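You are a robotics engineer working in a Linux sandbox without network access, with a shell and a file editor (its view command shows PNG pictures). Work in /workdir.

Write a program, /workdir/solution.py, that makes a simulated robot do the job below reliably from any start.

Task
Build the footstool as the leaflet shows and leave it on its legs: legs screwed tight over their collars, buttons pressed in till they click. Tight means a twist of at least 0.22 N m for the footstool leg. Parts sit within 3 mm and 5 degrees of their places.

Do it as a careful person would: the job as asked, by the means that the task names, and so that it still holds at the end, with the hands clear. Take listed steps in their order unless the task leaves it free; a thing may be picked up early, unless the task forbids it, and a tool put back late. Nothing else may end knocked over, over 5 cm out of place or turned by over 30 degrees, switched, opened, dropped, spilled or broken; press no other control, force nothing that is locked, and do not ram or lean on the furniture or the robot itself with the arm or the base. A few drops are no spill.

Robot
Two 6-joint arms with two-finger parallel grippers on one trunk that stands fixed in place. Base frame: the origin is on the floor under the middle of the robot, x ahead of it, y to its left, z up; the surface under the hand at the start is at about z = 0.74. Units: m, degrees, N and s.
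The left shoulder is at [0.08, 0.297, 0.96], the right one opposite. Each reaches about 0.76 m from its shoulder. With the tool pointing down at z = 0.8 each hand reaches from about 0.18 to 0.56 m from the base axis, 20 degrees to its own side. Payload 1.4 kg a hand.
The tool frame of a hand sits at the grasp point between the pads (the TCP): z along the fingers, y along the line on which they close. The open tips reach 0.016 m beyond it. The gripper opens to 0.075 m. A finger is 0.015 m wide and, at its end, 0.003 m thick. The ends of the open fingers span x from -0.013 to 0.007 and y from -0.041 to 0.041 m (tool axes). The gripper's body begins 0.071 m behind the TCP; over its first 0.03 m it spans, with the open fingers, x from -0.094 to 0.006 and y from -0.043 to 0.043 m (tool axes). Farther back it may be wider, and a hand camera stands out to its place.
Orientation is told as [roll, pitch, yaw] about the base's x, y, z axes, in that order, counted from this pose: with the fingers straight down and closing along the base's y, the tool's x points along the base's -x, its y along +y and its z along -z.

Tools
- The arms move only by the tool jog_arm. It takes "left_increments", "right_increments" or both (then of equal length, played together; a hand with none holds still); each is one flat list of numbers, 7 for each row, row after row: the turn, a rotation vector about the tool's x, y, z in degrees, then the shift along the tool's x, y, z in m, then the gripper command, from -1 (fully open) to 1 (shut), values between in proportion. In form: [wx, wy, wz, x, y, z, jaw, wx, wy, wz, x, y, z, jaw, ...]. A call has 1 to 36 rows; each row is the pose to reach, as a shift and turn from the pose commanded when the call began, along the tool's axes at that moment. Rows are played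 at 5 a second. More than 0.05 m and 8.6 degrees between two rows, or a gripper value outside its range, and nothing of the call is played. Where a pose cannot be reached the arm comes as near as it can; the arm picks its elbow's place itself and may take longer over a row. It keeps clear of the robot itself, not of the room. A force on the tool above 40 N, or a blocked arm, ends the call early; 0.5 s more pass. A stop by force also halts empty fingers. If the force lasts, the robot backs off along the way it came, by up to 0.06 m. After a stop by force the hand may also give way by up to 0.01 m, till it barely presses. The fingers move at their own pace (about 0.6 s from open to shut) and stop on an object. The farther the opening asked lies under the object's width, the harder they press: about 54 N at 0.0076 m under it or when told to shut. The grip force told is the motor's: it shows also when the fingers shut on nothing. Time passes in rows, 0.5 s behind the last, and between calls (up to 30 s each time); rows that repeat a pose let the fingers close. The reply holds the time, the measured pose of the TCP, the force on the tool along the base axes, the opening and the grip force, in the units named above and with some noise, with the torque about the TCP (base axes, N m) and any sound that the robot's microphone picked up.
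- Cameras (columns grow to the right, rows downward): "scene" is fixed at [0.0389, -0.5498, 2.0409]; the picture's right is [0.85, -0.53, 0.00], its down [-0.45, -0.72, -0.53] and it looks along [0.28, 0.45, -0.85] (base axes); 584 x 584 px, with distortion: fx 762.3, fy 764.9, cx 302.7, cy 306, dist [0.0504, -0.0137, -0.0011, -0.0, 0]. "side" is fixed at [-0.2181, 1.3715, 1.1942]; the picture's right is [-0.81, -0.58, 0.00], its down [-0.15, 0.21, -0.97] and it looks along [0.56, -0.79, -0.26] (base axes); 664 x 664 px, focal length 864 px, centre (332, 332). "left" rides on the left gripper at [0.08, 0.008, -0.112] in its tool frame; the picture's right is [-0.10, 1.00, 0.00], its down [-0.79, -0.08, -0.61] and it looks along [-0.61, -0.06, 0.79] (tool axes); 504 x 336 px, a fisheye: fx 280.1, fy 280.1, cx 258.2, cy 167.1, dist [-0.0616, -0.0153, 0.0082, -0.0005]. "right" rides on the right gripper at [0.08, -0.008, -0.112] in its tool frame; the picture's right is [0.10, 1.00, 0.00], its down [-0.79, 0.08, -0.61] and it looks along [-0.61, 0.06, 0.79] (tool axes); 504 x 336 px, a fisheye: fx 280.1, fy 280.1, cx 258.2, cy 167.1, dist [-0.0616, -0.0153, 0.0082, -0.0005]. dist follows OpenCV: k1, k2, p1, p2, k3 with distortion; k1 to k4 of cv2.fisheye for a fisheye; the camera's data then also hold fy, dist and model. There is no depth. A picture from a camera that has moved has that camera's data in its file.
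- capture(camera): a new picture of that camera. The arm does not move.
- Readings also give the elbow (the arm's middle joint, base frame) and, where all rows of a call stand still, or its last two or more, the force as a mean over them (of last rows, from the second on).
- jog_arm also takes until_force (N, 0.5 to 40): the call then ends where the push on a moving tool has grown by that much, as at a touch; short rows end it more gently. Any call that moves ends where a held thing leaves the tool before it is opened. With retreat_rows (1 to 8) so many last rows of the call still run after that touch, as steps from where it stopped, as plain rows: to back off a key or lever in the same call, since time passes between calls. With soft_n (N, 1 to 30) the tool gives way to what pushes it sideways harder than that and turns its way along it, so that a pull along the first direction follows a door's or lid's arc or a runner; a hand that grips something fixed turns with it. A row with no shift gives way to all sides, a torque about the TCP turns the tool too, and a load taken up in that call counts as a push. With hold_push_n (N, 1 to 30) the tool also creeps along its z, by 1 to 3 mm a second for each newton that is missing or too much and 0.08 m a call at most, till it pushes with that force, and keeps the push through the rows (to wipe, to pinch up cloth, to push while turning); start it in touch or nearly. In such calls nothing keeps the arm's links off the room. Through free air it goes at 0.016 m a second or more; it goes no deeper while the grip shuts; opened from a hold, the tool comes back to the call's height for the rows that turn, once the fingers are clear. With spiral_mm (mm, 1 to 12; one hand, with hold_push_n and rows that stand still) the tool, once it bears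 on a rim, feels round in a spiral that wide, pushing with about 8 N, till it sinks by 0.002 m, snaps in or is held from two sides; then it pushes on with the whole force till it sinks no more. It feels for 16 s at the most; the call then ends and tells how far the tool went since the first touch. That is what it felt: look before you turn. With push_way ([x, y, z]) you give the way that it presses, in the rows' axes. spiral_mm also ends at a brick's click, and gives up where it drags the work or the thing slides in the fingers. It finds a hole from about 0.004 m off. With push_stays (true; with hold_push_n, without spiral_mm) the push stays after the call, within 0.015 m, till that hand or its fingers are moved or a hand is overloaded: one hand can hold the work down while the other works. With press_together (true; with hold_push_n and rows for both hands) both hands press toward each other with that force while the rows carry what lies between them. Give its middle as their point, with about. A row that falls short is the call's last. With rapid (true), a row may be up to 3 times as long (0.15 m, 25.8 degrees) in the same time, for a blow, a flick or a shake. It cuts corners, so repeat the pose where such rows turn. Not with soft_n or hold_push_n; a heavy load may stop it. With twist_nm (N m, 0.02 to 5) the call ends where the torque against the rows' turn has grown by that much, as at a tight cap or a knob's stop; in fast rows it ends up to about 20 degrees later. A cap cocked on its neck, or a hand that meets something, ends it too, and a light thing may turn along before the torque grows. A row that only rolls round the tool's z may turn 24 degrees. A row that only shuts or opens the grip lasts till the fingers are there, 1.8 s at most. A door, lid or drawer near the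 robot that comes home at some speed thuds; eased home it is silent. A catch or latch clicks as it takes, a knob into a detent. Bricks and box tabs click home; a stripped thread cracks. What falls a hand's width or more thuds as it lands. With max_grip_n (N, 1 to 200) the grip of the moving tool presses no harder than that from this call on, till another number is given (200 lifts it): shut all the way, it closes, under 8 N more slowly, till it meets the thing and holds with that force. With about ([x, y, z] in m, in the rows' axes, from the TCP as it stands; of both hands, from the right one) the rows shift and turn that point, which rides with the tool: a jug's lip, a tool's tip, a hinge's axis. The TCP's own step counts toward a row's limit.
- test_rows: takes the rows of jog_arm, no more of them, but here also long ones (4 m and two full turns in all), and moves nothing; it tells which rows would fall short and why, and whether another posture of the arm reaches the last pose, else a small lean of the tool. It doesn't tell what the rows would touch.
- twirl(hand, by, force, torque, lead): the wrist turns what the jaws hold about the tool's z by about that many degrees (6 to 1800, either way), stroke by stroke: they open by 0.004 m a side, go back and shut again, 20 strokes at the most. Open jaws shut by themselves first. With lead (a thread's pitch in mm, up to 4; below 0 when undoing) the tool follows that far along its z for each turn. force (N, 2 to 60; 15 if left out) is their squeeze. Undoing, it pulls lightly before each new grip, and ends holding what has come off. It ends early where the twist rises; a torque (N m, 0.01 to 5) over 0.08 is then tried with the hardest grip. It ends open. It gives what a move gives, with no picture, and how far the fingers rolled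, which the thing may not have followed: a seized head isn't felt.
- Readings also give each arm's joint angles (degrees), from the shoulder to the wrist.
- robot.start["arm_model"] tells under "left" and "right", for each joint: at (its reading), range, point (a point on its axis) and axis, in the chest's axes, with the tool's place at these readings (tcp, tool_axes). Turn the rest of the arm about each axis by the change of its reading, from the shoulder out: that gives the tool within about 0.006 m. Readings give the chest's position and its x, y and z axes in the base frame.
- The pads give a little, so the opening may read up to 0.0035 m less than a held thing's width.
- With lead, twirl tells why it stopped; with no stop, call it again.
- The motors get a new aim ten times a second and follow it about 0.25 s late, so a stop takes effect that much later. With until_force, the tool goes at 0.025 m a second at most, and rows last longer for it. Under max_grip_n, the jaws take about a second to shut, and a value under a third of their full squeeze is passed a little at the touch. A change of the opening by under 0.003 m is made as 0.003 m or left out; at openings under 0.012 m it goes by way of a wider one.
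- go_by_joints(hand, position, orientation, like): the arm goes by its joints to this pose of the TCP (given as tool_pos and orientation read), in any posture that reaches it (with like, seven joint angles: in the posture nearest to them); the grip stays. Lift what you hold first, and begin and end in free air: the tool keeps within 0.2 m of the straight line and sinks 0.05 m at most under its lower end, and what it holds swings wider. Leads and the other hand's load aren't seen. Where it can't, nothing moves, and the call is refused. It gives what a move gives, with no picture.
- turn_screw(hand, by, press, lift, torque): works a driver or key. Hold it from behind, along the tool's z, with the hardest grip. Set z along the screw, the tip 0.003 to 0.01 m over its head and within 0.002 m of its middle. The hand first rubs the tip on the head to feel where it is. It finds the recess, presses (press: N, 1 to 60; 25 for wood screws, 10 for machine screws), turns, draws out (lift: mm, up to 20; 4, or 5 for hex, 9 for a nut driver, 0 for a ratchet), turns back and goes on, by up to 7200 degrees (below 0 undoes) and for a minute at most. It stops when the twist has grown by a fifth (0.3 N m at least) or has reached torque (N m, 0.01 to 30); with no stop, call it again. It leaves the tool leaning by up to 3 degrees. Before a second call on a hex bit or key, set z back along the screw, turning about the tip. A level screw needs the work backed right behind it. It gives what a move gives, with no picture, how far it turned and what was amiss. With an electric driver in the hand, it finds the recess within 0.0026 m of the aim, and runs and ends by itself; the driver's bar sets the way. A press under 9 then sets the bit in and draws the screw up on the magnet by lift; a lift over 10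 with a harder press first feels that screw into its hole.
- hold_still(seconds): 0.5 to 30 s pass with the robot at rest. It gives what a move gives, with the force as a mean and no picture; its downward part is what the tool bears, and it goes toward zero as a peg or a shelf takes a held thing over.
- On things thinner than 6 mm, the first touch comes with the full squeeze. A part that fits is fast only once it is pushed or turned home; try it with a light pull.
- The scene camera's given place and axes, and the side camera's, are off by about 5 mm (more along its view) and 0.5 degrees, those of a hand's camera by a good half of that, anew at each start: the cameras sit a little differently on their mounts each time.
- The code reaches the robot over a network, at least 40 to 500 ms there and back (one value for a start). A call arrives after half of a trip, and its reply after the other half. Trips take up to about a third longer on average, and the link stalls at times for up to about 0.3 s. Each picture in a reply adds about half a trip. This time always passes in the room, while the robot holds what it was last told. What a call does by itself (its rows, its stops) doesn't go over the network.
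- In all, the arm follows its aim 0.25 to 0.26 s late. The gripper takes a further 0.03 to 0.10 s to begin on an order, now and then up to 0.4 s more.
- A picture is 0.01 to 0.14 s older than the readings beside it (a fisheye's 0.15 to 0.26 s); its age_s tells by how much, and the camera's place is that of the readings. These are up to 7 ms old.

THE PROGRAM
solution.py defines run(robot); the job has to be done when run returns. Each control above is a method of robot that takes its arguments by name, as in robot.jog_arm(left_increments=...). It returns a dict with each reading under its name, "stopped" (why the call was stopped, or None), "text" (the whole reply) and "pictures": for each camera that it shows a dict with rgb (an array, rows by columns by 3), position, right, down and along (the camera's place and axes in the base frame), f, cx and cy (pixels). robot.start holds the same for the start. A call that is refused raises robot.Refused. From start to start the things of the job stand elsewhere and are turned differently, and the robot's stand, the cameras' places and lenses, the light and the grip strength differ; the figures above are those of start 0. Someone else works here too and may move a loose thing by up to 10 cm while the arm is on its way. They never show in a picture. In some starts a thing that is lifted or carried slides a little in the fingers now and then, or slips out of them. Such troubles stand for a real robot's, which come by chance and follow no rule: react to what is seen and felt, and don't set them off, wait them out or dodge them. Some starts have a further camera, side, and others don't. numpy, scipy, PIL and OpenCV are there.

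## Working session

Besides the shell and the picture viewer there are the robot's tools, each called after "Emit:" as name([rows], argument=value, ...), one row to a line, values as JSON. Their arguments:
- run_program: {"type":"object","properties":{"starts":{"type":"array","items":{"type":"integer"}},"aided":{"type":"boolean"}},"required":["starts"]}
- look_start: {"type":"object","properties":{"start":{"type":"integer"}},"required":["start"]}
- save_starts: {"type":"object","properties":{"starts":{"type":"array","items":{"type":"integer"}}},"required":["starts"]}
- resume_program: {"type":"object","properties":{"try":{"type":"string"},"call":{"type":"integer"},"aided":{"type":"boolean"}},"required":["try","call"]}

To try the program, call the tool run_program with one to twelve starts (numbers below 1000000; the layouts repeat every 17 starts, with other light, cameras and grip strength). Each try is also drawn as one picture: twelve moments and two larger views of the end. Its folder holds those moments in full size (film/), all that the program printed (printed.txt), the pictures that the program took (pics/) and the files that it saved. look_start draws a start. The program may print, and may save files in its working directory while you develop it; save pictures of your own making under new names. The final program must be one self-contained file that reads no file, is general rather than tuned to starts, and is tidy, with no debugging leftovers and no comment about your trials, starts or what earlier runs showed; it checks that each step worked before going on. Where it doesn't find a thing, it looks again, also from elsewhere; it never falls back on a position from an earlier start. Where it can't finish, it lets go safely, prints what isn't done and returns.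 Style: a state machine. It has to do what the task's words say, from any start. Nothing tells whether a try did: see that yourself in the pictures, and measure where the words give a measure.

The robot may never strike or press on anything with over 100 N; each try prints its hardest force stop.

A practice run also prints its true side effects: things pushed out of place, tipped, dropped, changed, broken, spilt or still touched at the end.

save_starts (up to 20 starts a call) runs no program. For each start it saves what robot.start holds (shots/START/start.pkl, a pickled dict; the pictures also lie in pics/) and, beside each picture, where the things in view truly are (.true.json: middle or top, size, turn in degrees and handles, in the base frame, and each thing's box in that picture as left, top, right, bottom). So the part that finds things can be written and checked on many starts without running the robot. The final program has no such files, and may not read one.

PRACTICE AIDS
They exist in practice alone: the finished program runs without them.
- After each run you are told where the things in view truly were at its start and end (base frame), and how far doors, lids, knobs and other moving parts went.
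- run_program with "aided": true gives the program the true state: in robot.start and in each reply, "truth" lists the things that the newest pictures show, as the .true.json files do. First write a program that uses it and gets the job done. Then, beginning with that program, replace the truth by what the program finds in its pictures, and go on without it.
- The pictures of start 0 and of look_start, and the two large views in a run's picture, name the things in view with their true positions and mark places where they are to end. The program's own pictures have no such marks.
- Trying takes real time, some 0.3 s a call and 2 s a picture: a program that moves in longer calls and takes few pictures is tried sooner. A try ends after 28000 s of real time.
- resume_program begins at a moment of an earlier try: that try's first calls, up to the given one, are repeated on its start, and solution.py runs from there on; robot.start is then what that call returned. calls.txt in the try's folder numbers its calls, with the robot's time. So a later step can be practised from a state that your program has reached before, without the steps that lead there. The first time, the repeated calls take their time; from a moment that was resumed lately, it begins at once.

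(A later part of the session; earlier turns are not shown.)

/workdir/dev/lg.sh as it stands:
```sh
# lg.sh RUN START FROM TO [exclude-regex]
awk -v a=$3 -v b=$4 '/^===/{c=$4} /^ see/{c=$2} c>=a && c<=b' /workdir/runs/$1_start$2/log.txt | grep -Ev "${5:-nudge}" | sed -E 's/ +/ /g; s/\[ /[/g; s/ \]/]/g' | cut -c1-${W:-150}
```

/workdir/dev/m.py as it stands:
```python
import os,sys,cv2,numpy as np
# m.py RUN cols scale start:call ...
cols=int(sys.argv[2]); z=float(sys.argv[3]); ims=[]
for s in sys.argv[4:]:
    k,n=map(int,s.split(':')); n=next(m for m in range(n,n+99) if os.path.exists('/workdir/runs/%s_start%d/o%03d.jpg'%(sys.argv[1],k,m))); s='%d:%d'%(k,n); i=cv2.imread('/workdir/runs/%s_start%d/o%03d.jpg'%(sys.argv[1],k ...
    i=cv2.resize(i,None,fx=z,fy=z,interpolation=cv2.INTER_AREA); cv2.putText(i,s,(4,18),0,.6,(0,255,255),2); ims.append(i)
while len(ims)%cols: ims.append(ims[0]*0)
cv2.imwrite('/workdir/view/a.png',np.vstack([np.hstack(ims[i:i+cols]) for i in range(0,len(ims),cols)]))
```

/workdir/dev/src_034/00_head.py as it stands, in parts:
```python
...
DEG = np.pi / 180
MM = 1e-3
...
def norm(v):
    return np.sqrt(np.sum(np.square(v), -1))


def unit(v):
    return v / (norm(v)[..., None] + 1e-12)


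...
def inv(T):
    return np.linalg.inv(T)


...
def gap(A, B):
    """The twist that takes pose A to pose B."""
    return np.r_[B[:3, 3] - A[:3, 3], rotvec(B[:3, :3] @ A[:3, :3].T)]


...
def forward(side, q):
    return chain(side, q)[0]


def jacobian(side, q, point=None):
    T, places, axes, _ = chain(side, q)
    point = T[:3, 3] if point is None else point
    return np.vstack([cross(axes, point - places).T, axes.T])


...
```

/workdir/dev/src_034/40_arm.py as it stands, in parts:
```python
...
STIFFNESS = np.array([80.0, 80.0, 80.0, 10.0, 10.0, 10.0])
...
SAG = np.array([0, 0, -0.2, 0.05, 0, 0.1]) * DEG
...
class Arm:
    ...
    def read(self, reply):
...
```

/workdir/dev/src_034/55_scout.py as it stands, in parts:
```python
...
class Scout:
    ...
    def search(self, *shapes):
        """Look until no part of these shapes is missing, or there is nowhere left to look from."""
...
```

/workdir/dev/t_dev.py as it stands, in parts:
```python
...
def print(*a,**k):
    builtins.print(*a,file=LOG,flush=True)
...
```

```bash
cd /workdir/dev; cat > blk3.py <<'E'
exec(open('/workdir/dev/jobs.py').read())
import re
def show(tag,s,q,dq,F=None):
    q=np.array(q)*DEG; dq=np.array(dq)*DEG; J=jacobian(s,q); w=-inv(J).T@(STIFFNESS*(dq-SAG)); off=gap(forward(s,q),forward(s,q+dq))[:3]
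    builtins.print(tag,'off %.0f'%(norm(off)/MM),'Fmodel',w[:3],'along %.1f'%(-w[:3]@unit(off)),'exc %.0f'%(norm(off)/MM+5*w[:3]@unit(off)),F)
show('ok','left',[0,18,9,-52,-32,-47],[0,-5,-4,-7.7,-.7,-2.5],[-1.2,.3,-13])
show('ok','left',[-19,15,38,-120,34,-72],[.1,-3.1,-2.7,-13,3.3,-3.9],[1.2,-2.4,-8.7])
show('ok','left',[-41,41,5,-112,-51,79],[.3,-5,-1.9,-8.7,-3.7,2],[4.7,-4.2,-11.3])
for f in sorted(glob.glob('/workdir/runs/034*/log.txt')):
    for l in open(f):
        if l.startswith('STOP') and 'blocked' in l:
            g=re.findall(r'\[([-\d\. ]+)\]',l)[-3:]
            q,a,F=[np.array(x.split(),float) for x in g]
            show(f[23:25]+' '+re.search(r'row \d+',l)[0],'left' if 'left hand' in l else 'right',q,a-q,F)
E
python blk3.py | sed -e 's/  */ /g'; bash lg.sh 034 38 835 848 | cut -c1-250 | sed -e 's/  */ /g'; sed -n 842,852p ../runs/034_start38/calls.txt | tr '\n' ';'
```

```text
ok off 89 Fmodel [ 1.34 -0.03 -16.42] along 13.4 exc 22 [-1.2, 0.3, -13]
ok off 87 Fmodel [ 0.87 -1.56 -7.3 ] along 7.1 exc 52 [1.2, -2.4, -8.7]
ok off 81 Fmodel [ 9.26 -8.72 -11.98] along 11.9 exc 22 [4.7, -4.2, -11.3]
38 row 30 off 113 Fmodel [ 0.63 0.56 -6.08] along 5.8 exc 84 [ 0.3 -1. -6.9]
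38 row 30 off 110 Fmodel [ 6.92 -2.79 -5. ] along 3.7 exc 92 [ 0.7 0.3 -7. ]
44 row 5 off 88 Fmodel [ -4.2 -2.16 -10.93] along 11.0 exc 34 [-0.7 0.5 -0.4]
44 row 12 off 131 Fmodel [ -4.31 -4.64 -20.47] along 20.6 exc 28 [-0.2 -0.9 -3.6]
44 row 6 off 117 Fmodel [ -3.38 0.27 -18.85] along 18.9 exc 22 [-0.9 -0.2 -3.7]
44 row 10 off 113 Fmodel [ 6.46 4.07 -11.05] along 10.8 exc 59 [-0.6 -0.9 -2.5]
45 row 5 off 104 Fmodel [ 4.73 -1.19 12.61] along 12.7 exc 40 [-0.1 0.3 1.7]
47 row 30 off 142 Fmodel [-2.08 0.08 -9.04] along 9.3 exc 95 [ 0.2 0.4 -8.6]
48 row 9 off 107 Fmodel [ 5.22 -3.53 12.19] along 13.6 exc 40 [-0.4 -0.2 1.4]
48 row 10 off 148 Fmodel [ 24.4 -13.36 23.6 ] along 35.9 exc -31 [ 1.6 -0.4 2.4]
48 row 13 off 125 Fmodel [-7.58 1.49 9.16] along 3.1 exc 109 [ 0.3 -0.4 0.8]
48 row 9 off 109 Fmodel [ 24.01 -13.06 21.44] along 33.2 exc -57 [ 0.4 -0.1 2.8]
57 row 4 off 129 Fmodel [ 2.73 -1.32 -21.36] along 21.2 exc 23 [-1.2 0.7 -3.4]
59 row 30 off 96 Fmodel [11.67 -7.52 -6.69] along 6.5 exc 64 [ 0. -0.1 -6.9]
59 row 30 off 123 Fmodel [ 5.47 -2.01 -6.82] along 6.0 exc 93 [ 0.9 -1.2 -7.6]
59 row 6 off 124 Fmodel [ 3.43 -3.47 -23.08] along 21.2 exc 18 [-1. -0.9 -9. ]
59 row 30 off 119 Fmodel [ 8.48 -3.01 -5.84] along 4.4 exc 97 [ 0.7 -0.2 -7.8]
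59 row 6 off 122 Fmodel [ 2.84 -1.38 -22.1 ] along 20.2 exc 21 [-0.9 0.1 -7.7]
59 row 30 off 116 Fmodel [ 6.72 -1.15 -9.63] along 7.0 exc 81 [ 0.7 -0.1 -8.5]
59 row 30 off 98 Fmodel [ 6.54 -5.55 -5.63] along 4.9 exc 73 [-0.4 -0.6 -6.2]
59 row 30 off 110 Fmodel [ 6.41 -4.33 -6.2 ] along 5.6 exc 82 [ 1.2 0.1 -6.8]
59 row 5 off 83 Fmodel [ 2.54 -1.93 -14.81] along 10.9 exc 28 [ 0.9 -1. -0.2]
=== turn_over call 835 t 1399 cpu 52
shift stool at [0.419, 0.111, 0.84] left cost 19.2 pitch 90 [0.46 0.14 0.89] 135
 see 838 l [0.58 -0. 0.18] 
grasp miss [-0.09 0.55 1.31]
grip 0.0248 58.0
lifted [-1.63 2.13 31.18 0.37 0.34 -0.03] [0. -0.1 -11.9] 0.0248 0.0248
 see 846 l [-0.99 -0.17 -0.44] sto:0.93/0
seen [-2.13 2.45 32.87 0.19 -0. -0.21]
 eased [95.55 49.34 -13.6]
STOP ['time: 1439.3', "left joints allow a turn about the tool's z of: [70.0, -160.0]", 'stops so far: 1', 'stopped in row 30 (left hand): the arm was
turn_over: the left arm was stopped: stopped in row 30 (left hand): the arm was blocked; the commanded pose is now the measured one
=== turn_over call 848 t 1440 cpu 67
842 1425.8 s jog_arm;843 1427.4 s jog_arm;844 1430.2 s jog_arm;845 1431.4 s hold_still;846 1431.5 s capture;847 1439.3 s jog_arm;848 1440.4 s hold_still;849 1441.3 s jog_arm;850 1442.2 s go_by_joints;851 1444.0 s jog_arm;852 1450.4 s jog_arm;
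```

```bash
cd /workdir/dev; cat lg.sh; grep -a "^===" ../runs/034_start48/log.txt | tail -14 | cut -c5-22 | tr '\n' ';'; echo; n=$(grep -an "140.02" ../runs/034_start48/log.txt | cut -d: -f1); sed -n "$((n-22)),$((n+22))p" ../runs/034_start48/log.txt | grep -av nudge | cut -c1-130 | sed -e 's/  */ /g'
```

```text
# lg.sh RUN START FROM TO [exclude-regex]
awk -v a=$3 -v b=$4 '/^===/{c=$4} /^ see/{c=$2} c>=a && c<=b' /workdir/runs/$1_start$2/log.txt | grep -Ev "${5:-nudge}" | sed -E 's/ +/ /g; s/\[ /[/g; s/ \]/]/g' | cut -c1-${W:-150}
turn_over call 813;turn_over call 847;turn_over call 879;turn_over call 909;slats call 910 t 1;slats call 960 t 1;slats call 1020 t ;pad call 1021 t 19;pad call 1143 t 21;buttons call 1144 ;buttons call 1163 ;buttons call 1301 ;buttons call 1355 ;buttons call 1377 ;
 see 1336 r [-0.04 0.32 0.11] but:1.00/5
 see 1340 r [ 0.37 -0.44 0.67] but:0.96/2
in hand [ -3.08 0.28 -12.01] lean 0.4 [-0.34 0.04 16.62] 
 feel [-0.36 0.31 3.26] [ 1.5 -0.1 2.1] 
 feel [1.06 3.96 5.54] [-5.9 -4. -1.7] 
 feel [-1.14 1.69 3.89] [5.6 3.5 1.3] 
 feel [-1.01 1.79 4.03] [7. 3.4 1. ] 
 feel [ 0.72 -1.92 2.97] [-4.4 -2. -1.5] 
 feel [-0.68 -0.33 0.23] [5.8 2.9 0.6] 
lowered [-0.1 0.24 3.77 0.88 -1.5 1.45] [-0.2 -0.9 0.8] 
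 eased [126.45 102.44 55.79]
 press 10 [-0.11 -0.41 -0.59] [3.3 1.5 7.2] 
 see 1354 r [0.02 0.09 0.15] 
released [-0.29 0.91 -0.25 -0.08 0.09 0.15] 
=== buttons call 1355 t 2582 cpu 103
 see 1359 l [-0.02 0.45 -0.15] 
 eased [140.02 52.69 4.82]
STOP ['time: 2608.7', "left joints allow a turn about the tool's z of: [110.0, -120.0]", 'stops so far: 1', 'stopped in row 9 (lef
 press 10 [11.51 4.86 15.71] [-0.4 -0.2 1.4] 
 eased [186.03 166.32 39.24]
STOP ['time: 2613.0', "left joints allow a turn about the tool's z of: [110.0, -120.0]", 'stops so far: 2', 'stopped in row 10 (le
 press 16 [11.37 5.15 13.83] [ 1.6 -0.4 2.4] 
 eased [262.9 121.18 73.4 ]
STOP ['time: 2617.9', "left joints allow a turn about the tool's z of: [110.0, -120.0]", 'stops so far: 3', 'stopped in row 13 (le
 press 22 [11.31 5.81 10.97] [ 0.3 -0.4 0.8] 
 eased [298.32 229. 101.77]
STOP ['time: 2621.4', "left joints allow a turn about the tool's z of: [110.0, -120.0]", 'stops so far: 4', 'stopped in row 9 (lef
 press 27 [11.28 5.06 11.15] [ 0.4 -0.1 2.8] 
=== buttons call 1377 t 2628 cpu 104
```

```bash
cd /workdir/dev; bash lg.sh 034 56 1044 1120 'nudge' | cut -c1-150 | sed -e 's/  */ /g' | head -60; echo; bash lg.sh 034 38 1132 1175 'nudge' | cut -c1-150 | sed -e 's/  */ /g' | head -40
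```

```text
 see 1044 r [-0.24 -0.15 -0.61] but:0.96/9
seen [1.91 0.56 28.8 3.08 -7.52 -0.01]
buttons: as it sits in the hand, the button at [0.609, -0.104, 0.785] cannot be brought to [0.46 0.04 0.95]
=== buttons call 1045 t 1974 cpu 119
 see 1050 r [0.81 0.58 -0.39] but:1.00/4
put down [0.27 -0.16 -0.99 0.05 -0.08 0.07] [0.4 -0.8 1.]
 see 1057 r [-0.38 -0.48 -0.06] 
released [5.82 -2.24 -0.08 -0.85 0.75 -29.67] 
fetch button at [0.559, -0.185, 0.753] right cost 5.5 pitch 0 [0.26 0.02 0.75]
 see 1063 r [0.04 -0.51 0.66] 
grasp miss [0.51 -0.35 1.]
 see 1067 r [0.29 0.4 0.39] 
grip 0.0248 22.1
lifted [3.28 3.77 37.61 0.34 -0.84 0.05] [-1. 0.1 -2.2] 0.0243 0.0243
 see 1072 r [-0.01 -0.22 0.12] but:1.00/3
seen [3.57 3.98 38.06 1.81 -3.5 0.66]
 see 1076 r [0.23 0.08 -0.19] but:0.96/1
put down [-4.19 -4.32 -0.32 -0.87 0.87 -0.17] [-0.6 -3.1 6.3]
 see 1083 r [-0.85 0.45 0.56] 
released [7.58 2.45 -0.04 0.3 0.67 50.47] TRUE [-99. -48. -198.] tilt 46
drag button at [0.263, 0.013, 0.753] right cost 7.4 pitch 50 [-0. -0.07 0.]
 see 1086 r [0.15 -0.14 -0.28] 
 see 1097 r [0.27 0.04 0.02] !but:0.00/-1
lost sight of the button at [0.263, -0.061, 0.753]
buttons: the button at [0.263, -0.061, 0.753] is not where it should be
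=== buttons call 1098 t 2067 cpu 128
 found again footstool at [0.414, 0.055, 0.926]
 see 1104 r [-0.72 0.07 0.02] 
 see 1107 r [-0.01 -0.07 0.1] 
 see 1111 l [-0.41 -0.72 0.16] 
lost sight of the button at [0.334, 0.121, 0.954]
buttons: the button at [0.334, 0.121, 0.954] is not where it should be
=== buttons call 1112 t 2094 cpu 129
 see 1116 l [-0.16 -0.06 -0.06] 
 see 1119 l [0.2 -0.01 0.05] 

 see 1132 l [0.83 -0.06 0.55] but:0.79/2
slid 0.7857142857142857 0.9230769230769231 [0.94 0.78 4.36 8.95 27.71 -13.52] 0.0243
seen [-2.28 0.25 30.7 15.52 27.34 -3.62]
buttons: as it sits in the hand, the button at [0.432, -0.153, 0.788] cannot be brought to [0.59 0.02 0.95]
=== buttons call 1133 t 1981 cpu 145
 see 1139 l [-0.04 -0.25 -0.15] but:1.00/2
put down [-1.92 0.45 1.03 0.35 0.1 0.] [-0.2 -0.4 4.4]
 see 1146 l [-0.1 0.26 0.03] 
released [4.4 -1.9 0.3 0.84 4.79 -8.23] TRUE [-40. 191. -198.] tilt 46
fetch button at [0.483, -0.206, 0.757] right cost 5.2 pitch 48 False
 see 1150 r [0.22 -1.25 0.3] 
grasp miss [1.01 -0.21 -0.23]
 see 1154 r [-0.42 0.03 0.08] 
grip 0.0243 22.0
lifted [6.96 1.61 39.4 0.29 -1.33 -0.02] [0.2 0. -3.5] 0.0239 0.0239
 see 1161 r [0.24 0.13 -0.01] but:1.00/4
seen [6.96 1.82 39.61 2.14 -6.15 0.09]
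buttons: the right arm cannot reach its goal
=== buttons call 1162 t 2023 cpu 146
 see 1167 r [-0.32 0.68 -0.17] but:0.97/1
put down [3.62 -0.61 -0.42 0.08 -0.36 -0.26] [-0.7 0.6 2.2]
 see 1174 r [-0.08 0.01 0.04] 
released [-2.11 -0.94 -0.11 0. -0.77 0.04] TRUE [37. -211. -198.] tilt 47
fetch button at [0.226, -0.118, 0.758] right cost 6.4 pitch 48 False
```

```bash
cd /workdir/dev; cat > bt.sh <<'E'
# bt.sh RUN starts: condensed buttons stage
r=$1; shift
for k in $@; do echo -n "$k: "; awk '/^=== buttons/{b=1; printf " |%s", $4} !b{next} /^fetch/{s=$0; gsub(/[][,]/," ",s); n=split(s,a," "); printf " F(%.2f,%.2f)%s%s/p%s%s", a[4],a[5],substr(a[7],1,1),a[9],a[11],(a[12]=="False"?"":">relay")} /^HEARD/{printf " %s", $2} /^drag/{printf " DRAG"} /^shift/{printf " SHIFT"} /^rubbed/{printf " rub"} /^buttons:|^recover:/{s=$0; gsub(/\[[^]]*\]/,"",s); gsub(/the |buttons: |button at /,"",s); printf " !!%s", substr(s,1,26)}' ../runs/${r}_start$k/log.txt; echo; done
E
bash bt.sh 034 38 41 44 45 47 48 53 56 63
```

```text
38:  |1115 F(0.43,-0.15)l4.1/p44 !!as it sits in hand,  canno |1133 F(0.48,-0.21)r5.2/p48 !!right arm cannot reach its |1162 F(0.23,-0.12)r6.4/p48 !!right arm cannot reach its |1188 F(0.40,-0.34)r6.2/p48 !!right arm cannot reach its |1220 F(0.42,-0.41)r6.8/p48 !!right arm cannot reach its |1245 F(0.50,-0.42)r7.3/p48 !!right arm cannot reach its |1274 F(0.33,-0.38)r8.6/p48 !!right arm cannot reach its |1304 F(0.41,0.27)l8.9/p48 rub snap |1409 F(0.43,-0.27)r4.4/p0>relay F(0.27,0.06)r6.9/p0>relay F(0.28,0.01)l3.8/p35 snap |1497 F(0.23,-0.23)r4.7/p10>relay F(0.28,0.06)l2.1/p35 snap |1558
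41:  |1298 F(0.60,-0.02)r6.2/p40>relay F(0.33,0.06)l3.0/p40 |1364 snap |1374 F(0.30,0.72)l3.0/p0>relay !!fingers missed  |1384 F(0.27,-0.02)l1.8/p28 snap |1431 F(0.49,-0.17)r3.1/p10>relay F(0.38,0.06)l2.2/p28 |1490 snap |1499 F(0.26,-0.12)l0.7/p28 snap |1531
44:  |1189 F(0.58,-0.09)l4.1/p44 snap |1229 F(0.51,-0.07)l2.4/p35 snap |1264 F(0.43,-0.09)r4.4/p52>relay !!fingers missed  |1278 F(0.27,-0.11)l1.6/p28 snap |1319 F(0.46,-0.25)r2.5/p0>relay F(0.38,0.01)l0.8/p28 |1379 snap |1388 F(0.27,0.61)l1.7/p28 |1421 snap |1430 F(0.43,-0.10)r5.3/p40>relay F(0.32,0.04)l2.5/p28 snap |1493 F(0.38,-0.32)r2.1/p0>relay F(0.38,0.02)l0.5/p20 !!fingers missed  |1534
45:  |1128 F(0.37,-0.06)l2.0/p35 |1165 snap |1178 F(0.45,-0.23)r4.0/p0>relay F(0.39,-0.08)l2.5/p28 snap |1240 F(0.36,-0.21)l2.2/p35 |1278 snap |1287 F(0.53,0.62)l2.5/p0>relay F(0.41,0.54)l0.9/p20 snap |1351 F(0.50,-0.30)r3.4/p0>relay F(0.39,-0.08)l1.0/p20 |1409
47:  |1193 F(0.42,-0.23)l3.2/p40 |1230 snap |1244 F(0.37,-0.24)r2.2/p35 snap |1283 F(0.46,-0.31)r2.1/p35 |1315 snap |1326 F(0.52,-0.32)r4.5/p0>relay !!fingers missed  |1340 F(0.60,-0.34)r5.1/p48 !!right arm cannot reach its |1360 F(0.52,-0.32)r6.4/p52 |1431
48:  |1144 F(0.48,-0.14)l4.6/p48 !!left arm cannot reach its  |1163 F(0.48,-0.20)l5.7/p48 rub rub rub !! does not go in |1301 F(0.53,-0.29)r7.0/p56 |1355 |1377
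53:  |977 F(0.49,0.02)l2.9/p40 |1012 snap |1021 F(0.67,-0.02)r4.3/p56>relay F(0.32,-0.00)l1.3/p28 snap pop |1084 snap |1094 F(0.60,-0.03)l3.8/p44 |1133 snap |1142 F(0.32,-0.10)l0.7/p28 |1180 snap |1189 F(0.36,-0.15)l0.9/p28 |1228 snap |1237 F(0.42,-0.17)r2.9/p35>relay F(0.32,-0.05)l1.0/p28 |1295 snap |1305 F(0.54,-0.19)r2.9/p40>relay F(0.32,-0.03)l0.6/p28 |1365 snap |1379 F(0.34,-0.22)l1.6/p10 |1413 snap |1422
56:  |998 F(0.48,-0.16)r1.9/p35 snap |1031 F(0.61,-0.10)r2.4/p35 !!as it sits in hand,  canno |1045 F(0.56,-0.18)r5.5/p0>relay DRAG !! is not where it should be |1098 !! is not where it should be |1112 !! is not where it should be |1123 !! is not where it should be |1130 !! is not where it should be |1140 !! is not where it should be |1147 !! is not where it should be |1157 !! is not where it should be
63:  |1087 F(0.61,-0.15)r4.6/p35>relay F(0.32,0.02)l3.1/p35 snap |1161 F(0.47,-0.16)l2.5/p35 snap |1202 F(0.69,-0.21)r4.8/p40>relay F(0.33,0.01)l2.1/p35 |1272 snap |1282 F(0.75,-0.20)r5.9/p56>relay F(0.38,0.02)r7.4/p60>relay !! did not stay where it was |1339 F(0.57,-0.30)r4.2/p0>relay F(0.41,-0.00)l2.0/p20 |1406 snap |1415 F(0.33,0.01)r5.3/p52 !!fingers missed  |1428 F(0.33,0.01)l7.0/p70>relay !! is not where it should be |1437 !! is not where it should be |1444 !! is not where it should be |1454 F(0.32,0.01)l4.0/p35 snap |1497
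```

```bash
cd /workdir/dev; for a in "41 1374 1384" "47 1326 1340" "44 1264 1278" "44 1520 1534" "63 1310 1460"; do echo "-- $a"; W=120 bash lg.sh 034 $a 'nudge|feel|^lifted|press|eased|in hand|lowered'; done | awk '/^-- 63/{f=1} !f||!/^ see.*(\] $|but:(1|0.9))/' | head -100
```

```text
-- 41 1374 1384
=== buttons call 1374 t 2603 cpu 120
fetch button at [0.296, 0.716, 0.752] left cost 3.0 pitch 0 [0.34 0.58 0.75]
 see 1377 l [-0.38 0.02 -0.24] 
grasp miss [0.22 -0.72 -1.56]
 see 1382 l [0.83 0.43 1.14] 
grip 0.0 20.9
buttons: the fingers missed the button at [0.296, 0.716, 0.752]
=== buttons call 1384 t 2622 cpu 121
fetch button at [0.267, -0.019, 0.757] left cost 1.8 pitch 28 False
-- 47 1326 1340
=== buttons call 1326 t 2555 cpu 236
fetch button at [0.518, -0.319, 0.758] right cost 4.5 pitch 0 [0.28 -0.05 0.75]
 see 1330 r [-1. 0.51 -0.53] 
grasp miss [-3.02 -0.61 -5.01]
 see 1337 r [0.6 -0.25 0.66] 
grip 0.012 22.0
buttons: the fingers missed the button at [0.518, -0.319, 0.758]
=== buttons call 1340 t 2582 cpu 237
fetch button at [0.596, -0.342, 0.758] right cost 5.1 pitch 48 False
-- 44 1264 1278
=== buttons call 1264 t 2373 cpu 136
fetch button at [0.433, -0.09, 0.753] right cost 4.4 pitch 52 [0.35 0.02 0.75]
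 see 1268 r [0.43 -0.36 1.4] 
grasp miss [0.72 1.18 -2.47]
 see 1275 r [-0.37 -0.46 -0.19] 
grip 0.0 28.4
buttons: the fingers missed the button at [0.433, -0.09, 0.753]
=== buttons call 1278 t 2400 cpu 137
fetch button at [0.265, -0.113, 0.758] left cost 1.6 pitch 28 False
-- 44 1520 1534
 see 1521 l [0.34 2.4 -0.5] rac:0.83/32
grasp miss [-0.05 0.29 -2.7]
 see 1528 l [0.48 -0.81 0.53] but:1.00/46
grip 0.0 0.1
buttons: the fingers missed the button at [0.38, 0.021, 0.753]
=== buttons call 1534 t 2822 cpu 151
-- 63 1310 1460
grasp miss [1.17 0.42 -0.35]
grip 0.0205 22.3
seen [8.8 4.73 31.72 1.14 -0.91 -0.09]
 see 1329 r [-0.03 0.26 0.05] !but:0.39/-1
slid 0.6 None [-7.16 -0.18 0.28 -0.89 2.51 -0.41] 0.009
put down [2.44 2.57 2.23 1.63 -0.47 -0.26] [0.4 -0.9 5.]
 see 1338 r [0.47 -0.39 -0.15] !but:0.28/-1
lost sight of the button at [0.337, 0.018, 0.754]
buttons: the button at [0.337, 0.018, 0.754] did not stay where it was put
=== buttons call 1339 t 2600 cpu 109
 find button tilt 92 [334.7 14.84 753.13] match 0.84
fetch button at [0.575, -0.297, 0.758] right cost 4.2 pitch 0 [0.41 0. 0.75]
grasp miss [-0.07 0.92 -1.01]
grip 0.0245 23.1
seen [-0.35 0.89 30.86 -1.29 1.07 0.]
put down [0.24 -0.13 -0.77 -0.26 -0.17 0.18] [0.9 -0.6 1.7]
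fetch button at [0.41, -0.001, 0.753] left cost 2.0 pitch 20 False
 see 1376 l [0.75 1.42 -0.46] !but:0.11/-1
grasp miss [0.16 0. -0.78]
grip 0.0245 23.3
seen [0.3 -1.11 33.78 1.59 0.42 1.19]
=== buttons call 1406 t 2724 cpu 117
HEARD snap
=== buttons call 1415 t 2738 cpu 117
fetch button at [0.334, 0.015, 0.754] right cost 5.3 pitch 52 False
grasp miss [-3.21 -1.29 -7.19]
grip 0.0 22.0
buttons: the fingers missed the button at [0.332, 0.015, 0.754]
=== buttons call 1428 t 2765 cpu 119
fetch button at [0.332, 0.015, 0.754] left cost 7.0 pitch 70 [0.32 0.02 0.75]
 see 1436 l [-0.52 0.39 -0.64] rac:0.95/26 !but:0.53/-1 !but:0.33/-1
lost sight of the button at [0.332, 0.015, 0.754]
buttons: the button at [0.332, 0.015, 0.754] is not where it should be
=== buttons call 1437 t 2789 cpu 121
lost sight of the button at [0.402, 0.134, 0.954]
buttons: the button at [0.402, 0.134, 0.954] is not where it should be
=== buttons call 1444 t 2801 cpu 121
lost sight of the button at [0.465, 0.142, 0.954]
buttons: the button at [0.465, 0.142, 0.954] is not where it should be
=== buttons call 1454 t 2817 cpu 122
```

```bash
cd /workdir/dev; cat src/30_world.py src/35_search.py
```

```text
# ---------------------------------------------------------------- what is known of the table

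# The kinds of things, in the order in which a picture is searched for them, and how many there are at first.
KIT = {FRAME: 1, STOOL: 0, FOOTSTOOL: 0, RACK: 1, SLAT: 2, PAD: 1, LEG: 4, BUTTON: 8, COLLAR: 4}
RESTING = np.r_[4 * MM, 4 * MM, 0.25 * MM, 0.12 * DEG, 0.12 * DEG, 3 * DEG]
SEATED = np.r_[[0.6 * MM] * 3, [0.6 * DEG] * 3]
SKEWED = np.r_[5 * MM, 2 * MM, 5 * MM, [10 * DEG] * 3]
END_FOR_END = rz(np.array([0, np.pi]))


class World:
    """The parts, where they are believed to be, and how sure that is."""

    def __init__(self, arms):
        self.arms, self.parts, self.belief = arms, [], Belief()
        self.table, self.kit, self.stranded = None, dict(KIT), []
        self.fixtures, self.unsafe = [(PLATFORM, np.eye(4))], {}

    def enter(self, errors):
        """Start an arm's estimate: amid its room, the fingertips lie near where they are read."""
        self.belief.forget(errors, errors.spread)
        middle = np.array([0.42, 0.26 * SIDE[errors.side], 0.88])
        posture = inverse(errors.side, pose(middle)), np.zeros(6)
        H = self.belief.effects([(errors, errors.hand_effects(middle, *posture)[:3])])
        self.belief.update(H / (2 * MM), (middle - errors.hand(*posture)[:3, 3]) / (2 * MM))

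    def add(self, shape, T, spread=RESTING):
        """Enter a part. If it is one that was lost from sight, what it bore comes back with it."""
        part = Part(shape, T)
        self.parts.append(part)
        self.belief.forget(part, spread)
        self.unsafe.pop(shape, None)
        for rider in [rider for rider in self.stranded if rider.bearer.shape is shape]:
            part.local = T @ pose(R=END_FOR_END[int(T[:3, 0] @ rider.bearer.pose[:3, 0] < 0)])
            rider.bearer = part
            self.stranded.remove(rider)
            self.parts.append(rider)
            self.belief.forget(rider, SEATED)
        return part

    def remove(self, gone):
        self.parts = [part for part in self.parts if part not in gone]
        self.belief.drop(gone)

    def lose(self, part):
        """Strike a part out. Till a large one is found again, the room where it may lie is kept clear of."""
        part.local, part.bearer = part.pose, None
        reach, height = part.shape.radius + 0.02, min(1.25 * np.ptp(part.shape.corners[:, 2]), 0.205)
        if part.shape.radius > 0.15:
            self.unsafe[part.shape] = obstacle(cone(0, TABLE + height, reach, reach, part.place * [1, 1, 0]))
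        self.stranded += self.family(part)
        self.remove([part] + self.family(part))

    def unite(self, part, shape):
        """From now on a part and all that it is joined to count as one, of this shape."""
        pieces = [part.bearer or part] + self.family(part.bearer or part)
        for piece in pieces:
            self.kit[piece.shape] -= 1
        self.put(part, None, part.pose, np.minimum(RESTING, 2 * SEATED))
        self.remove(set(pieces) - {part})
        part.shape = shape
        self.kit[shape] += 1

    def doubt(self, part, spread):
        """The part may have shifted and turned by this much: along the base's axes, or a hand's and about its nip."""
        held = part.bearer in self.arms
        A = lever(part.local[:3, 3] - NIP) if held else np.kron(np.eye(2), part.base()[:3, :3].T)
        self.belief.blur(part, A @ np.diag(spread ** 2) @ A.T)

    def of(self, shape):
        return [part for part in self.parts if part.shape is shape]

    def missing(self, shape):
        return self.kit[shape] - sum(part.shape is shape for part in self.parts + self.stranded)

    def fitted(self, shape):
        return [part for part in self.of(shape) if isinstance(part.bearer, Part)]

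    def open_seats(self, shape):
        return [seat for seat in SEATS[shape]
                if all(norm(part.local[:3, 3] - seat[:3, 3]) > 0.02 for part in self.fitted(shape))]

    def bodies(self, *but):
        return [(part.shape, part.pose) for part in self.parts if part not in but]

    def family(self, item):
        """The parts that a hand or a part bears, and those that they bear."""
        borne = [part for part in self.parts if part.bearer is item]
        return borne + [more for part in borne for more in self.family(part)]

    def put(self, part, bearer, T, spread):
        """From now on the part is at this pose, give or take, and goes along with its bearer."""
        part.bearer = bearer
        part.local = inv(part.base()) @ T
        self.belief.forget(part, np.zeros(6))
        self.doubt(part, spread)

    def effects(self, item, point):
        """How the values of the belief move a part or a hand, as a twist about a point."""
        if item is None:
            return []
        if isinstance(item, Arm):
            return [(item.errors, item.errors.hand_effects(point, item.q, item.slack, item.load_torques()))]
        own = lever(point - item.place) @ np.kron(np.eye(2), item.base()[:3, :3])
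        return [(item, own)] + self.effects(item.bearer, point)

    def seen_from(self, view, part):
        own = (view.arm.errors, -lever(part.place - view.pose[:3, 3]) @ view.effects)
        return self.belief.effects([own] + self.effects(part, part.place))

    def observe(self, view):
        """Correct the belief by a picture, and note in the view which parts it shows and which it should."""
        self.belief.enter_posture(view)
        view.traces = {}  # DEV
        for part in sorted(self.parts, key=lambda part: (part.bearer in self.arms, list(KIT).index(part.shape))):
            self.match(view, part)

    def find_again(self, view, part, guesses, spread, least=0.7):
        """Look for a part at each of these poses, give or take. Tells whether it is at one of them."""
        others, best = self.bodies(part, *self.family(part)) + self.fixtures, None
        for T in guesses:
            trace = Trace(view, part.shape, T, others)
            if trace.share > 0.3 and trace.fit(np.diag(spread ** 2)) and trace.match > (best.match if best else least):
                best = trace
        if best:
            self.put(part, part.bearer, moved(best.start, best.twist), spread)
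        return bool(best) and self.match(view, part)

    def covers_hole(self, view, button):
        """Whether the picture shows that the hole under a button is covered."""
        pad = button.bearer
        off, covered = eyelet(view, pad.pose, np.r_[button.local[:2, 3], PAD_HALF]) if pad in view.seen else (None, False)
        if covered:
            button.misses, view.seen[button] = 0, 1.0
        elif off is not None:
            button.misses += 1
            view.missed.add(button)
        return covered

    def find_seated(self, view):
        """Enter missing buttons where the picture shows holes covered that were thought empty."""
        for stool in view.seen.keys() & self.of(FOOTSTOOL):
            for seat in self.open_seats(BUTTON):
                if self.missing(BUTTON) and eyelet(view, stool.pose, np.r_[seat[:2, 3], PAD_HALF])[1]:
                    self.put(self.add(BUTTON, seat), stool, stool.pose @ seat, SEATED)

    def match(self, view, part):
        """Correct the belief by one part's outline, if the picture shows it about where it is expected."""
        view.locate()
        distance = norm(part.place - view.pose[:3, 3]) - part.shape.radius
        if distance > 0.55:
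            return False
        if part.shape is BUTTON and isinstance(part.bearer, Part):
            return self.covers_hole(view, part)
        large = part.shape.radius > 0.1
        trace = Trace(view, part.shape, part.pose, self.bodies(part) + self.fixtures)
        if trace.contour.sum() < 8 or trace.share < 0.3 and not large:
            return False
        H, P = self.seen_from(view, part), self.belief.P.copy()
        fits = trace.fit(2 * H @ P @ H.T)
        if trace.match < 0.85 and part.bearer in self.arms and part.shape in (PAD, SLAT):
            self.doubt(part, SKEWED)
            other = Trace(view, part.shape, part.pose, trace.others)
            if other.fit(2 * H @ self.belief.P @ H.T, from_afar=True) and other.match > max(trace.match + 0.05, 0.75):
                trace, fits, P = other, True, self.belief.P
            self.belief.P = P
        view.traces[part] = trace  # DEV
        trace.ok = False  # DEV
        if fits:
            S = trace.rows @ H @ P @ H.T @ trace.rows.T + np.eye(6)
            trace.surprise = trace.misfit @ np.linalg.solve(S, trace.misfit)
            if trace.surprise < 60:
                self.belief.update(trace.rows @ H, trace.misfit)
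                view.locate()
                part.misses = 0
                view.seen[part] = trace.match
                view.missed.discard(part)
                trace.ok = True  # DEV
                return True
        view.missed.add(part)
        part.misses += bool(trace.share > (0.3 if large else 0.7) and distance < 0.36 and trace.bare > 0.4)
        return False


# ---------------------------------------------------------------- finding things

CELL = 0.003
CHART = grid(0.08 + CELL * np.arange(312), -0.75 + CELL * np.arange(600), [TABLE]).reshape(312, 600, 3)
ASKEW = np.r_[[4 * MM] * 3, [12 * DEG] * 3]
PROPPED = np.r_[[8 * MM] * 3, [3 * DEG] * 3]
TIP = 19 * DEG


def tipping(shape, T, back, angle=TIP):
    """The motion that raises a resting part on the side that lies this way, while its far edge stays down."""
    R = Rotation.from_rotvec(angle * cross(back, Z).reshape(-1, 3)).as_matrix().reshape(back.shape + (3,))
    corners = carry(T, shape.corners)
    heel = corners[(R[..., 2, :] @ corners.T).argmin(-1)]
    return pose(heel * [1, 1, 0] + corners[:, 2].min() * Z - (R @ heel[..., None])[..., 0], R)


class Lie:
    """A way for a part to lie on the table or on another, with the levels at which its cross-sections are looked for."""

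    def __init__(self, shape, tilt, height, levels, headings=(0,), spread=RESTING, axis=1, on=None):
        self.shape, self.tilt, self.levels, self.spread = shape, tilt, levels, spread
        self.on = on or (COLLAR if shape is BUTTON else None)
        self.poses = pose(height * Z, rz(np.array(headings) * DEG) @ turn(axis, tilt * DEG))

    def stencil(self, T, level):
        """Weights that are high where a colour fills the cross-section and not what surrounds it."""
        half = int((self.shape.radius + 0.012) / CELL)
        steps = CELL * np.arange(-half, half + 1)
        inside = self.shape.distance(carry(inv(T), grid(steps, steps, [level]))) < -0.5 * MM
        inside = np.uint8(inside.reshape(len(steps), -1))
        around = cv2.dilate(inside, disc(9)) - cv2.dilate(inside, disc(3))
        return np.float32(inside / inside.sum() - around / around.sum())


HALF_TURN, FULL_TURN = np.arange(0, 180, 5), np.arange(0, 360, 8)
TOPPLED = Lie(BUTTON, 45, 0.0135, [0.0135], np.arange(0, 360, 45), RESTING * [1, 1, 3, 12, 12, 6])
UPTURNED = Lie(BUTTON, 180, 0.004, [0.004], spread=RESTING * [1, 1, 3, 30, 30, 1])
FALLEN = Lie(LEG, 93.3, 0.0162, [0.016], FULL_TURN, RESTING * [1, 1, 2, 4, 4, 2])
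FLAT = Lie(SLAT, 0, 0.0055, [0.008], HALF_TURN)
LIES = (Lie(FRAME, 180, FRAME_HALF, [0.02], HALF_TURN),
        Lie(STOOL, 0, 0.1505, [0.158], HALF_TURN),
        Lie(STOOL, 180, FRAME_HALF, [0.02, 0.1], HALF_TURN),
        Lie(STOOL, 86.1, 0.1006, [0.02, 0.1, 0.175], FULL_TURN, axis=0),
        Lie(STOOL, 86.1, 0.1405, [0.02, 0.14, 0.255], FULL_TURN),
        Lie(FOOTSTOOL, 0, 0.1855, [0.2], HALF_TURN),
        Lie(PAD, 0, 0.0325, [0.045], HALF_TURN),
        Lie(RACK, 0, 0.009, [0.014], HALF_TURN),
        FLAT,
        Lie(LEG, 0, 0.065, [0.012, 0.06, 0.12]),
        FALLEN,
        Lie(COLLAR, 0, 0.004, [0.006]),
        Lie(BUTTON, 0, 0.018, [0.018]),
        Lie(BUTTON, 0, 0.026, [0.026]),
        TOPPLED,
        Lie(BUTTON, 90, 0.013, [0.013], np.arange(0, 360, 30), RESTING * [1, 1, 3, 12, 12, 5]),
        UPTURNED,
        Lie(BUTTON, 0, 0.024, [0.024], spread=ASKEW))
# After a fall a part may also lie on another or lean against it.
ODD_LIES = (Lie(SLAT, 0, 0.0605, [0.063], HALF_TURN, RESTING * [1, 1, 8, 12, 12, 1], on=PAD),
            Lie(PAD, 0, 0.192, [0.205], HALF_TURN, ASKEW * [1, 1, 1, 0.3, 0.3, 0.3], on=STOOL),
            Lie(SLAT, 0, 0.168, [0.17], HALF_TURN, ASKEW / 2),
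            *(Lie(SLAT, tilt, height, [height], FULL_TURN, ASKEW, axis=0) for tilt, height in ((12, 0.022), (30, 0.045))),
            *(Lie(LEG, tilt, height, [height], FULL_TURN, ASKEW)
              for tilt, height in ((77, 0.034), (110, 0.034), (93.3, 0.04), (60, 0.05), (127, 0.049))),
            Lie(COLLAR, 0, 0.029, [0.031], spread=ASKEW, on=FRAME),
            Lie(COLLAR, 0, 0.018, [0.02], spread=ASKEW, on=RACK),
            Lie(BUTTON, 45, 0.0315, [0.0315], np.arange(0, 360, 45), ASKEW, on=RACK))


def prism(outline, low, high, up=Z):
    """A body that rises from the convex hull of points on the table."""
    corners = cv2.convexHull(np.float32(outline[:, :2]))
    corners = np.pad(cv2.approxPolyDP(corners, 0.004, True)[:, 0], ((0, 0), (0, 1)))
    normals, corners = cross(np.roll(corners, -1, 0) - corners, up), corners + low * Z
    return Solid(np.vstack([corners, corners + (high - low) * up]), np.vstack([normals, Z, -Z]))


def obstacle(solid):
    return Shape("obstacle", None, [solid], [np.zeros((0, 10))]), np.eye(4)


class Search:
    """Finds things by laying pictures over one another, as if seen from above."""

    def __init__(self, world, views, lies=LIES):
        self.world, self.views, self.lies = world, views, lies

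    def spread_out(self, level):
        """For each view, the pixels of the chart's cells at a level, and how well it sees them."""
        coarse = cv2.resize(CHART, None, fx=0.25, fy=0.25) + level * Z
        for view in self.views:
            data = np.dstack([view.project(coarse), norm(coarse - view.pose[:3, 3])])
            data = cv2.resize(np.float32(data), None, fx=4, fy=4)
            pixels, distance = data[..., :2], data[..., 2]
            yield view, pixels, view.free(pixels) * (distance < 0.65) * (0.3 / distance) ** 2

    def covered(self, view, but):
        """The pixels that known parts account for."""
        mask = np.zeros_like(view.gripper)
        for part in set(self.world.parts) - set(but):
            for solid in part.shape.solids:
                corners = carry(part.pose, solid.corners)
                pixels = view.project((corners + corners[:, None]).reshape(-1, 3) / 2 if len(corners) < 9 else corners)
                if view.inside(pixels, -80).any():
                    cv2.fillConvexPoly(mask, cv2.convexHull(np.int32(pixels.round())), 1)
        return cv2.dilate(mask, disc(5))

    def layer(self, colour, level, covered):
        total, weights = 0.02, 0.1
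        for view, pixels, weight in self.spread_out(level):
            weight = weight * (sample(covered[view], pixels, cv2.INTER_NEAREST) == 0)
            total = total + weight * (view.shows("warm", pixels) + view.shows(colour, pixels)) / 2
            weights = weights + weight
        return np.float32(total / weights)

    def bare_table(self):
        votes = sum((weight > 0) * view.shows("table", pixels) for view, pixels, weight in self.spread_out(0))
        bare = cv2.morphologyEx(np.uint8(votes > 0.9), cv2.MORPH_OPEN, disc(5))
        _, labels, stats, _ = cv2.connectedComponentsWithStats(bare)
        return bare, labels == 1 + stats[1:, cv2.CC_STAT_AREA].argmax()

    def find_table(self):
        self.world.table = prism(CHART[self.bare_table()[1]], 0, 2)

    def find_fixtures(self):
        """What else covers a good piece of the table is the leaflet, which leans back. It is kept clear of."""
        cells = CHART.reshape(-1, 3)
        unknown = (self.bare_table()[0].ravel() == 0) & (self.world.table.distance(cells) < 0)
        for shape, T in self.world.bodies():
            unknown[unknown] = shape.distance(carry(inv(T), cells[unknown])) > 0.02
        unknown = cv2.morphologyEx(np.uint8(unknown.reshape(CHART.shape[:2])), cv2.MORPH_OPEN, np.ones((19, 19)))
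        _, labels, stats, _ = cv2.connectedComponentsWithStats(unknown)
        for label in 1 + np.flatnonzero(stats[1:, cv2.CC_STAT_AREA] * CELL ** 2 > 0.02):
            solid = prism(CHART[labels == label], TABLE, TABLE + 0.3, Z + 0.3 * X)
            if all(solid.distance(part.place) > 0 for part in self.world.parts):
                self.world.fixtures.append(obstacle(solid))

    def confirm(self, shape, T, spread):
        """Fit a part that is thought to lie here to the views that show it best. Gives its match and pose."""
        others = self.world.bodies()
        ranks = []
        for view in self.views:
            distance = norm(T[:3, 3] - view.pose[:3, 3])
            if distance < 0.6 + shape.radius and view.inside(view.project(T[:3, 3]), -1000 * shape.radius):
                share = Trace(view, shape, T, others).share
                ranks += [(share / distance, view)] * int(share > 0.3)
        P, own, matches = np.diag(spread ** 2), np.diag(np.repeat([1.0 * MM, 0.3 * DEG], 3) ** 2), []
        for _, view in sorted(ranks, key=lambda rank: -rank[0])[:4]:
            trace = Trace(view, shape, T, others)
            if trace.fit(P + own):
                H = trace.rows
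                S = H @ (P + own) @ H.T + np.eye(6)
                gain = np.linalg.solve(S, H @ P).T
                T, P = moved(T, gain @ trace.misfit), P - gain @ H @ P
                trace.match -= 0.005 * trace.misfit @ np.linalg.solve(S, trace.misfit)
            matches.append(trace.match)
        return (sum(matches) + 0.15) / (len(matches) + 0.3) * (len(matches) > 1 or spread[2] < MM), T

    def is_free(self, shape, T, overlap=np.inf):
        """Whether a part could be here: on the table or on another part, and not within something else."""
        bodies, skin = self.world.bodies() + self.world.fixtures, carry(T, shape.skin)
        borne = skin[:, 2].min() < TABLE + 0.03 or room_around(skin[None], np.zeros(1), self.world.bodies())[0] < 0.012
        return borne and self.world.table.distance(T[:3, 3]) < 0 and all(
            other.distance(carry(inv(at), T[:3, 3])) > (7 * MM if other is shape else -MM)
            and other.distance(carry(inv(at) @ T, shape.solids[0].corners)).min() > -overlap for other, at in bodies)

    def spots(self, lie):
        """The poses in which a part may lie this way, by the colours alone, a few for each spot."""
        shape, covered = lie.shape, {view: self.covered(view, self.world.of(lie.on)) for view in self.views}
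        layers = [self.layer(shape.colour, level, covered) for level in lie.levels]
        merit, which = np.zeros(CHART.shape[:2]), np.zeros(CHART.shape[:2], int)
        for i, T in enumerate([pose(lie.poses[0, :3, 3])] if shape is BUTTON else lie.poses):
            fill = np.mean([cv2.filter2D(layer, -1, lie.stencil(T, level))
                            for layer, level in zip(layers, lie.levels)], 0)
            merit, which = np.maximum(merit, fill), np.where(fill > merit, i, which)
        for _ in range(self.world.missing(shape) + 8):
            cell = np.unravel_index(merit.argmax(), merit.shape)
            if merit[cell] > 0.22:
                yield shifted(lie.poses if shape is BUTTON else lie.poses[[which[cell]]], CHART[cell])
            cv2.circle(merit, (int(cell[1]), int(cell[0])), int(min(0.03, shape.radius) / CELL), 0, -1)

    def find(self, *shapes, least):
        """Enter the parts of these shapes that are missing from the world and show in the views."""
        found, fits = [], []

        def take(match, shape, T, spread):
            if match > least and self.world.missing(shape) and self.is_free(shape, T, 2.5 * MM + spread[2]):
                print("  find", shape.name, "tilt %d" % (lean(T) / DEG), T[:3, 3] / MM, "match %.2f" % match)  # DEV
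                found.append(self.world.add(shape, T, spread))

        def weigh(shape, guesses, spread):
            if self.world.missing(shape) and self.is_free(shape, guesses[0]):
                match, T = max((self.confirm(shape, T, spread) for T in guesses), key=lambda fit: fit[0])
                fits.append((match - 0.04 * (spread is not RESTING), shape, T, spread))
                if fits[-1][0] > 0.85:
                    take(*fits.pop())
                fits.sort(key=lambda fit: -fit[0])

        for shape in shapes:
            for lie in (lie for lie in self.lies if lie.shape is shape and self.world.missing(shape)):
                for guesses in self.spots(lie):
                    weigh(shape, guesses, lie.spread)
        for _, shape, T, _ in [fit for fit in fits if fit[1] in self.world.unsafe][:2]:  # It may have fallen on something.
            weigh(shape, np.vstack([tipping(shape, T, ring(8), angle * DEG) @ T for angle in (5, 11)]), PROPPED)
        for fit in fits:
            take(*fit)
        return found

    def find_all(self, least=0.68):
        return [part for shapes in ((FRAME, STOOL, FOOTSTOOL, PAD, RACK), (LEG, SLAT), (BUTTON, COLLAR),
                                   (LEG, COLLAR, BUTTON))
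                for part in self.find(*shapes, least=least)]
```

```bash
cd /workdir/dev; python m.py 034 4 0.47 41:1377 41:1382 47:1330 47:1337 44:1268 44:1275 44:1521 44:1528 56:1086 56:1097 56:1107 56:1111; grep -n "def eyelet" -A32 src/*.py | cut -d- -f3-
```

```text
src/25_trace.py:21:def eyelet(view, T, hole):
    """Looks for the metal ring of a hole in the pad, by its lack of colour. Gives how far it lies from where
    it is expected, if it shows in full, and whether the hole is plainly covered."""
    sight, pixels = carry(inv(T), view.pose[:3, 3]) - hole, view.project(carry(T, hole + PATCH))
    free, out = view.free(pixels), norm(PATCH)
    if sight[2] / norm(sight) ** 2 < 1.3 or unit(sight)[2] < 0.25 or free.mean() < 0.3:
        return None, False
    red, _, blue = sample(view.smooth, pixels).transpose(2, 0, 1)
    colour = (red - blue) / (red + 10)
    bare = np.float32(np.where(free, ramp(colour / max(0.2, np.percentile(colour[free], 70)), 0.8, 0.4), 1))
    core, around = (cv2.filter2D(bare, -1, np.float32(mask / mask.sum())[15:-15, 15:-15])
                    for mask in (out < 3 * MM, np.abs(out - 8 * MM) < MM))
    merit = np.where(out < 0.017, core - 10 * around, -1)
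    if merit.max() < 0.5:
        return None, core[out < 6 * MM].max() < 0.25
    own = bare * (norm(PATCH - PATCH.reshape(-1, 3)[merit.argmax()]) < 7.5 * MM)
    return np.tensordot(own, PATCH, 2) / own.sum(), False


class Trace:
    """The outline that a shape should show at a pose, and how it must move to match the picture."""

    NOISE = 0.55

    def __init__(self, view, shape, T, others):
        self.view, self.shape, self.start, self.others = view, shape, T, others
        self.twist, self.swell = np.zeros(6), 0.0
        self.match = self.foreign = self.bare = 0.0
        self.draw()

    def draw(self):
        """Work out the visible outline at the pose reached so far."""
        view, T = self.view, moved(self.start, self.twist)
```

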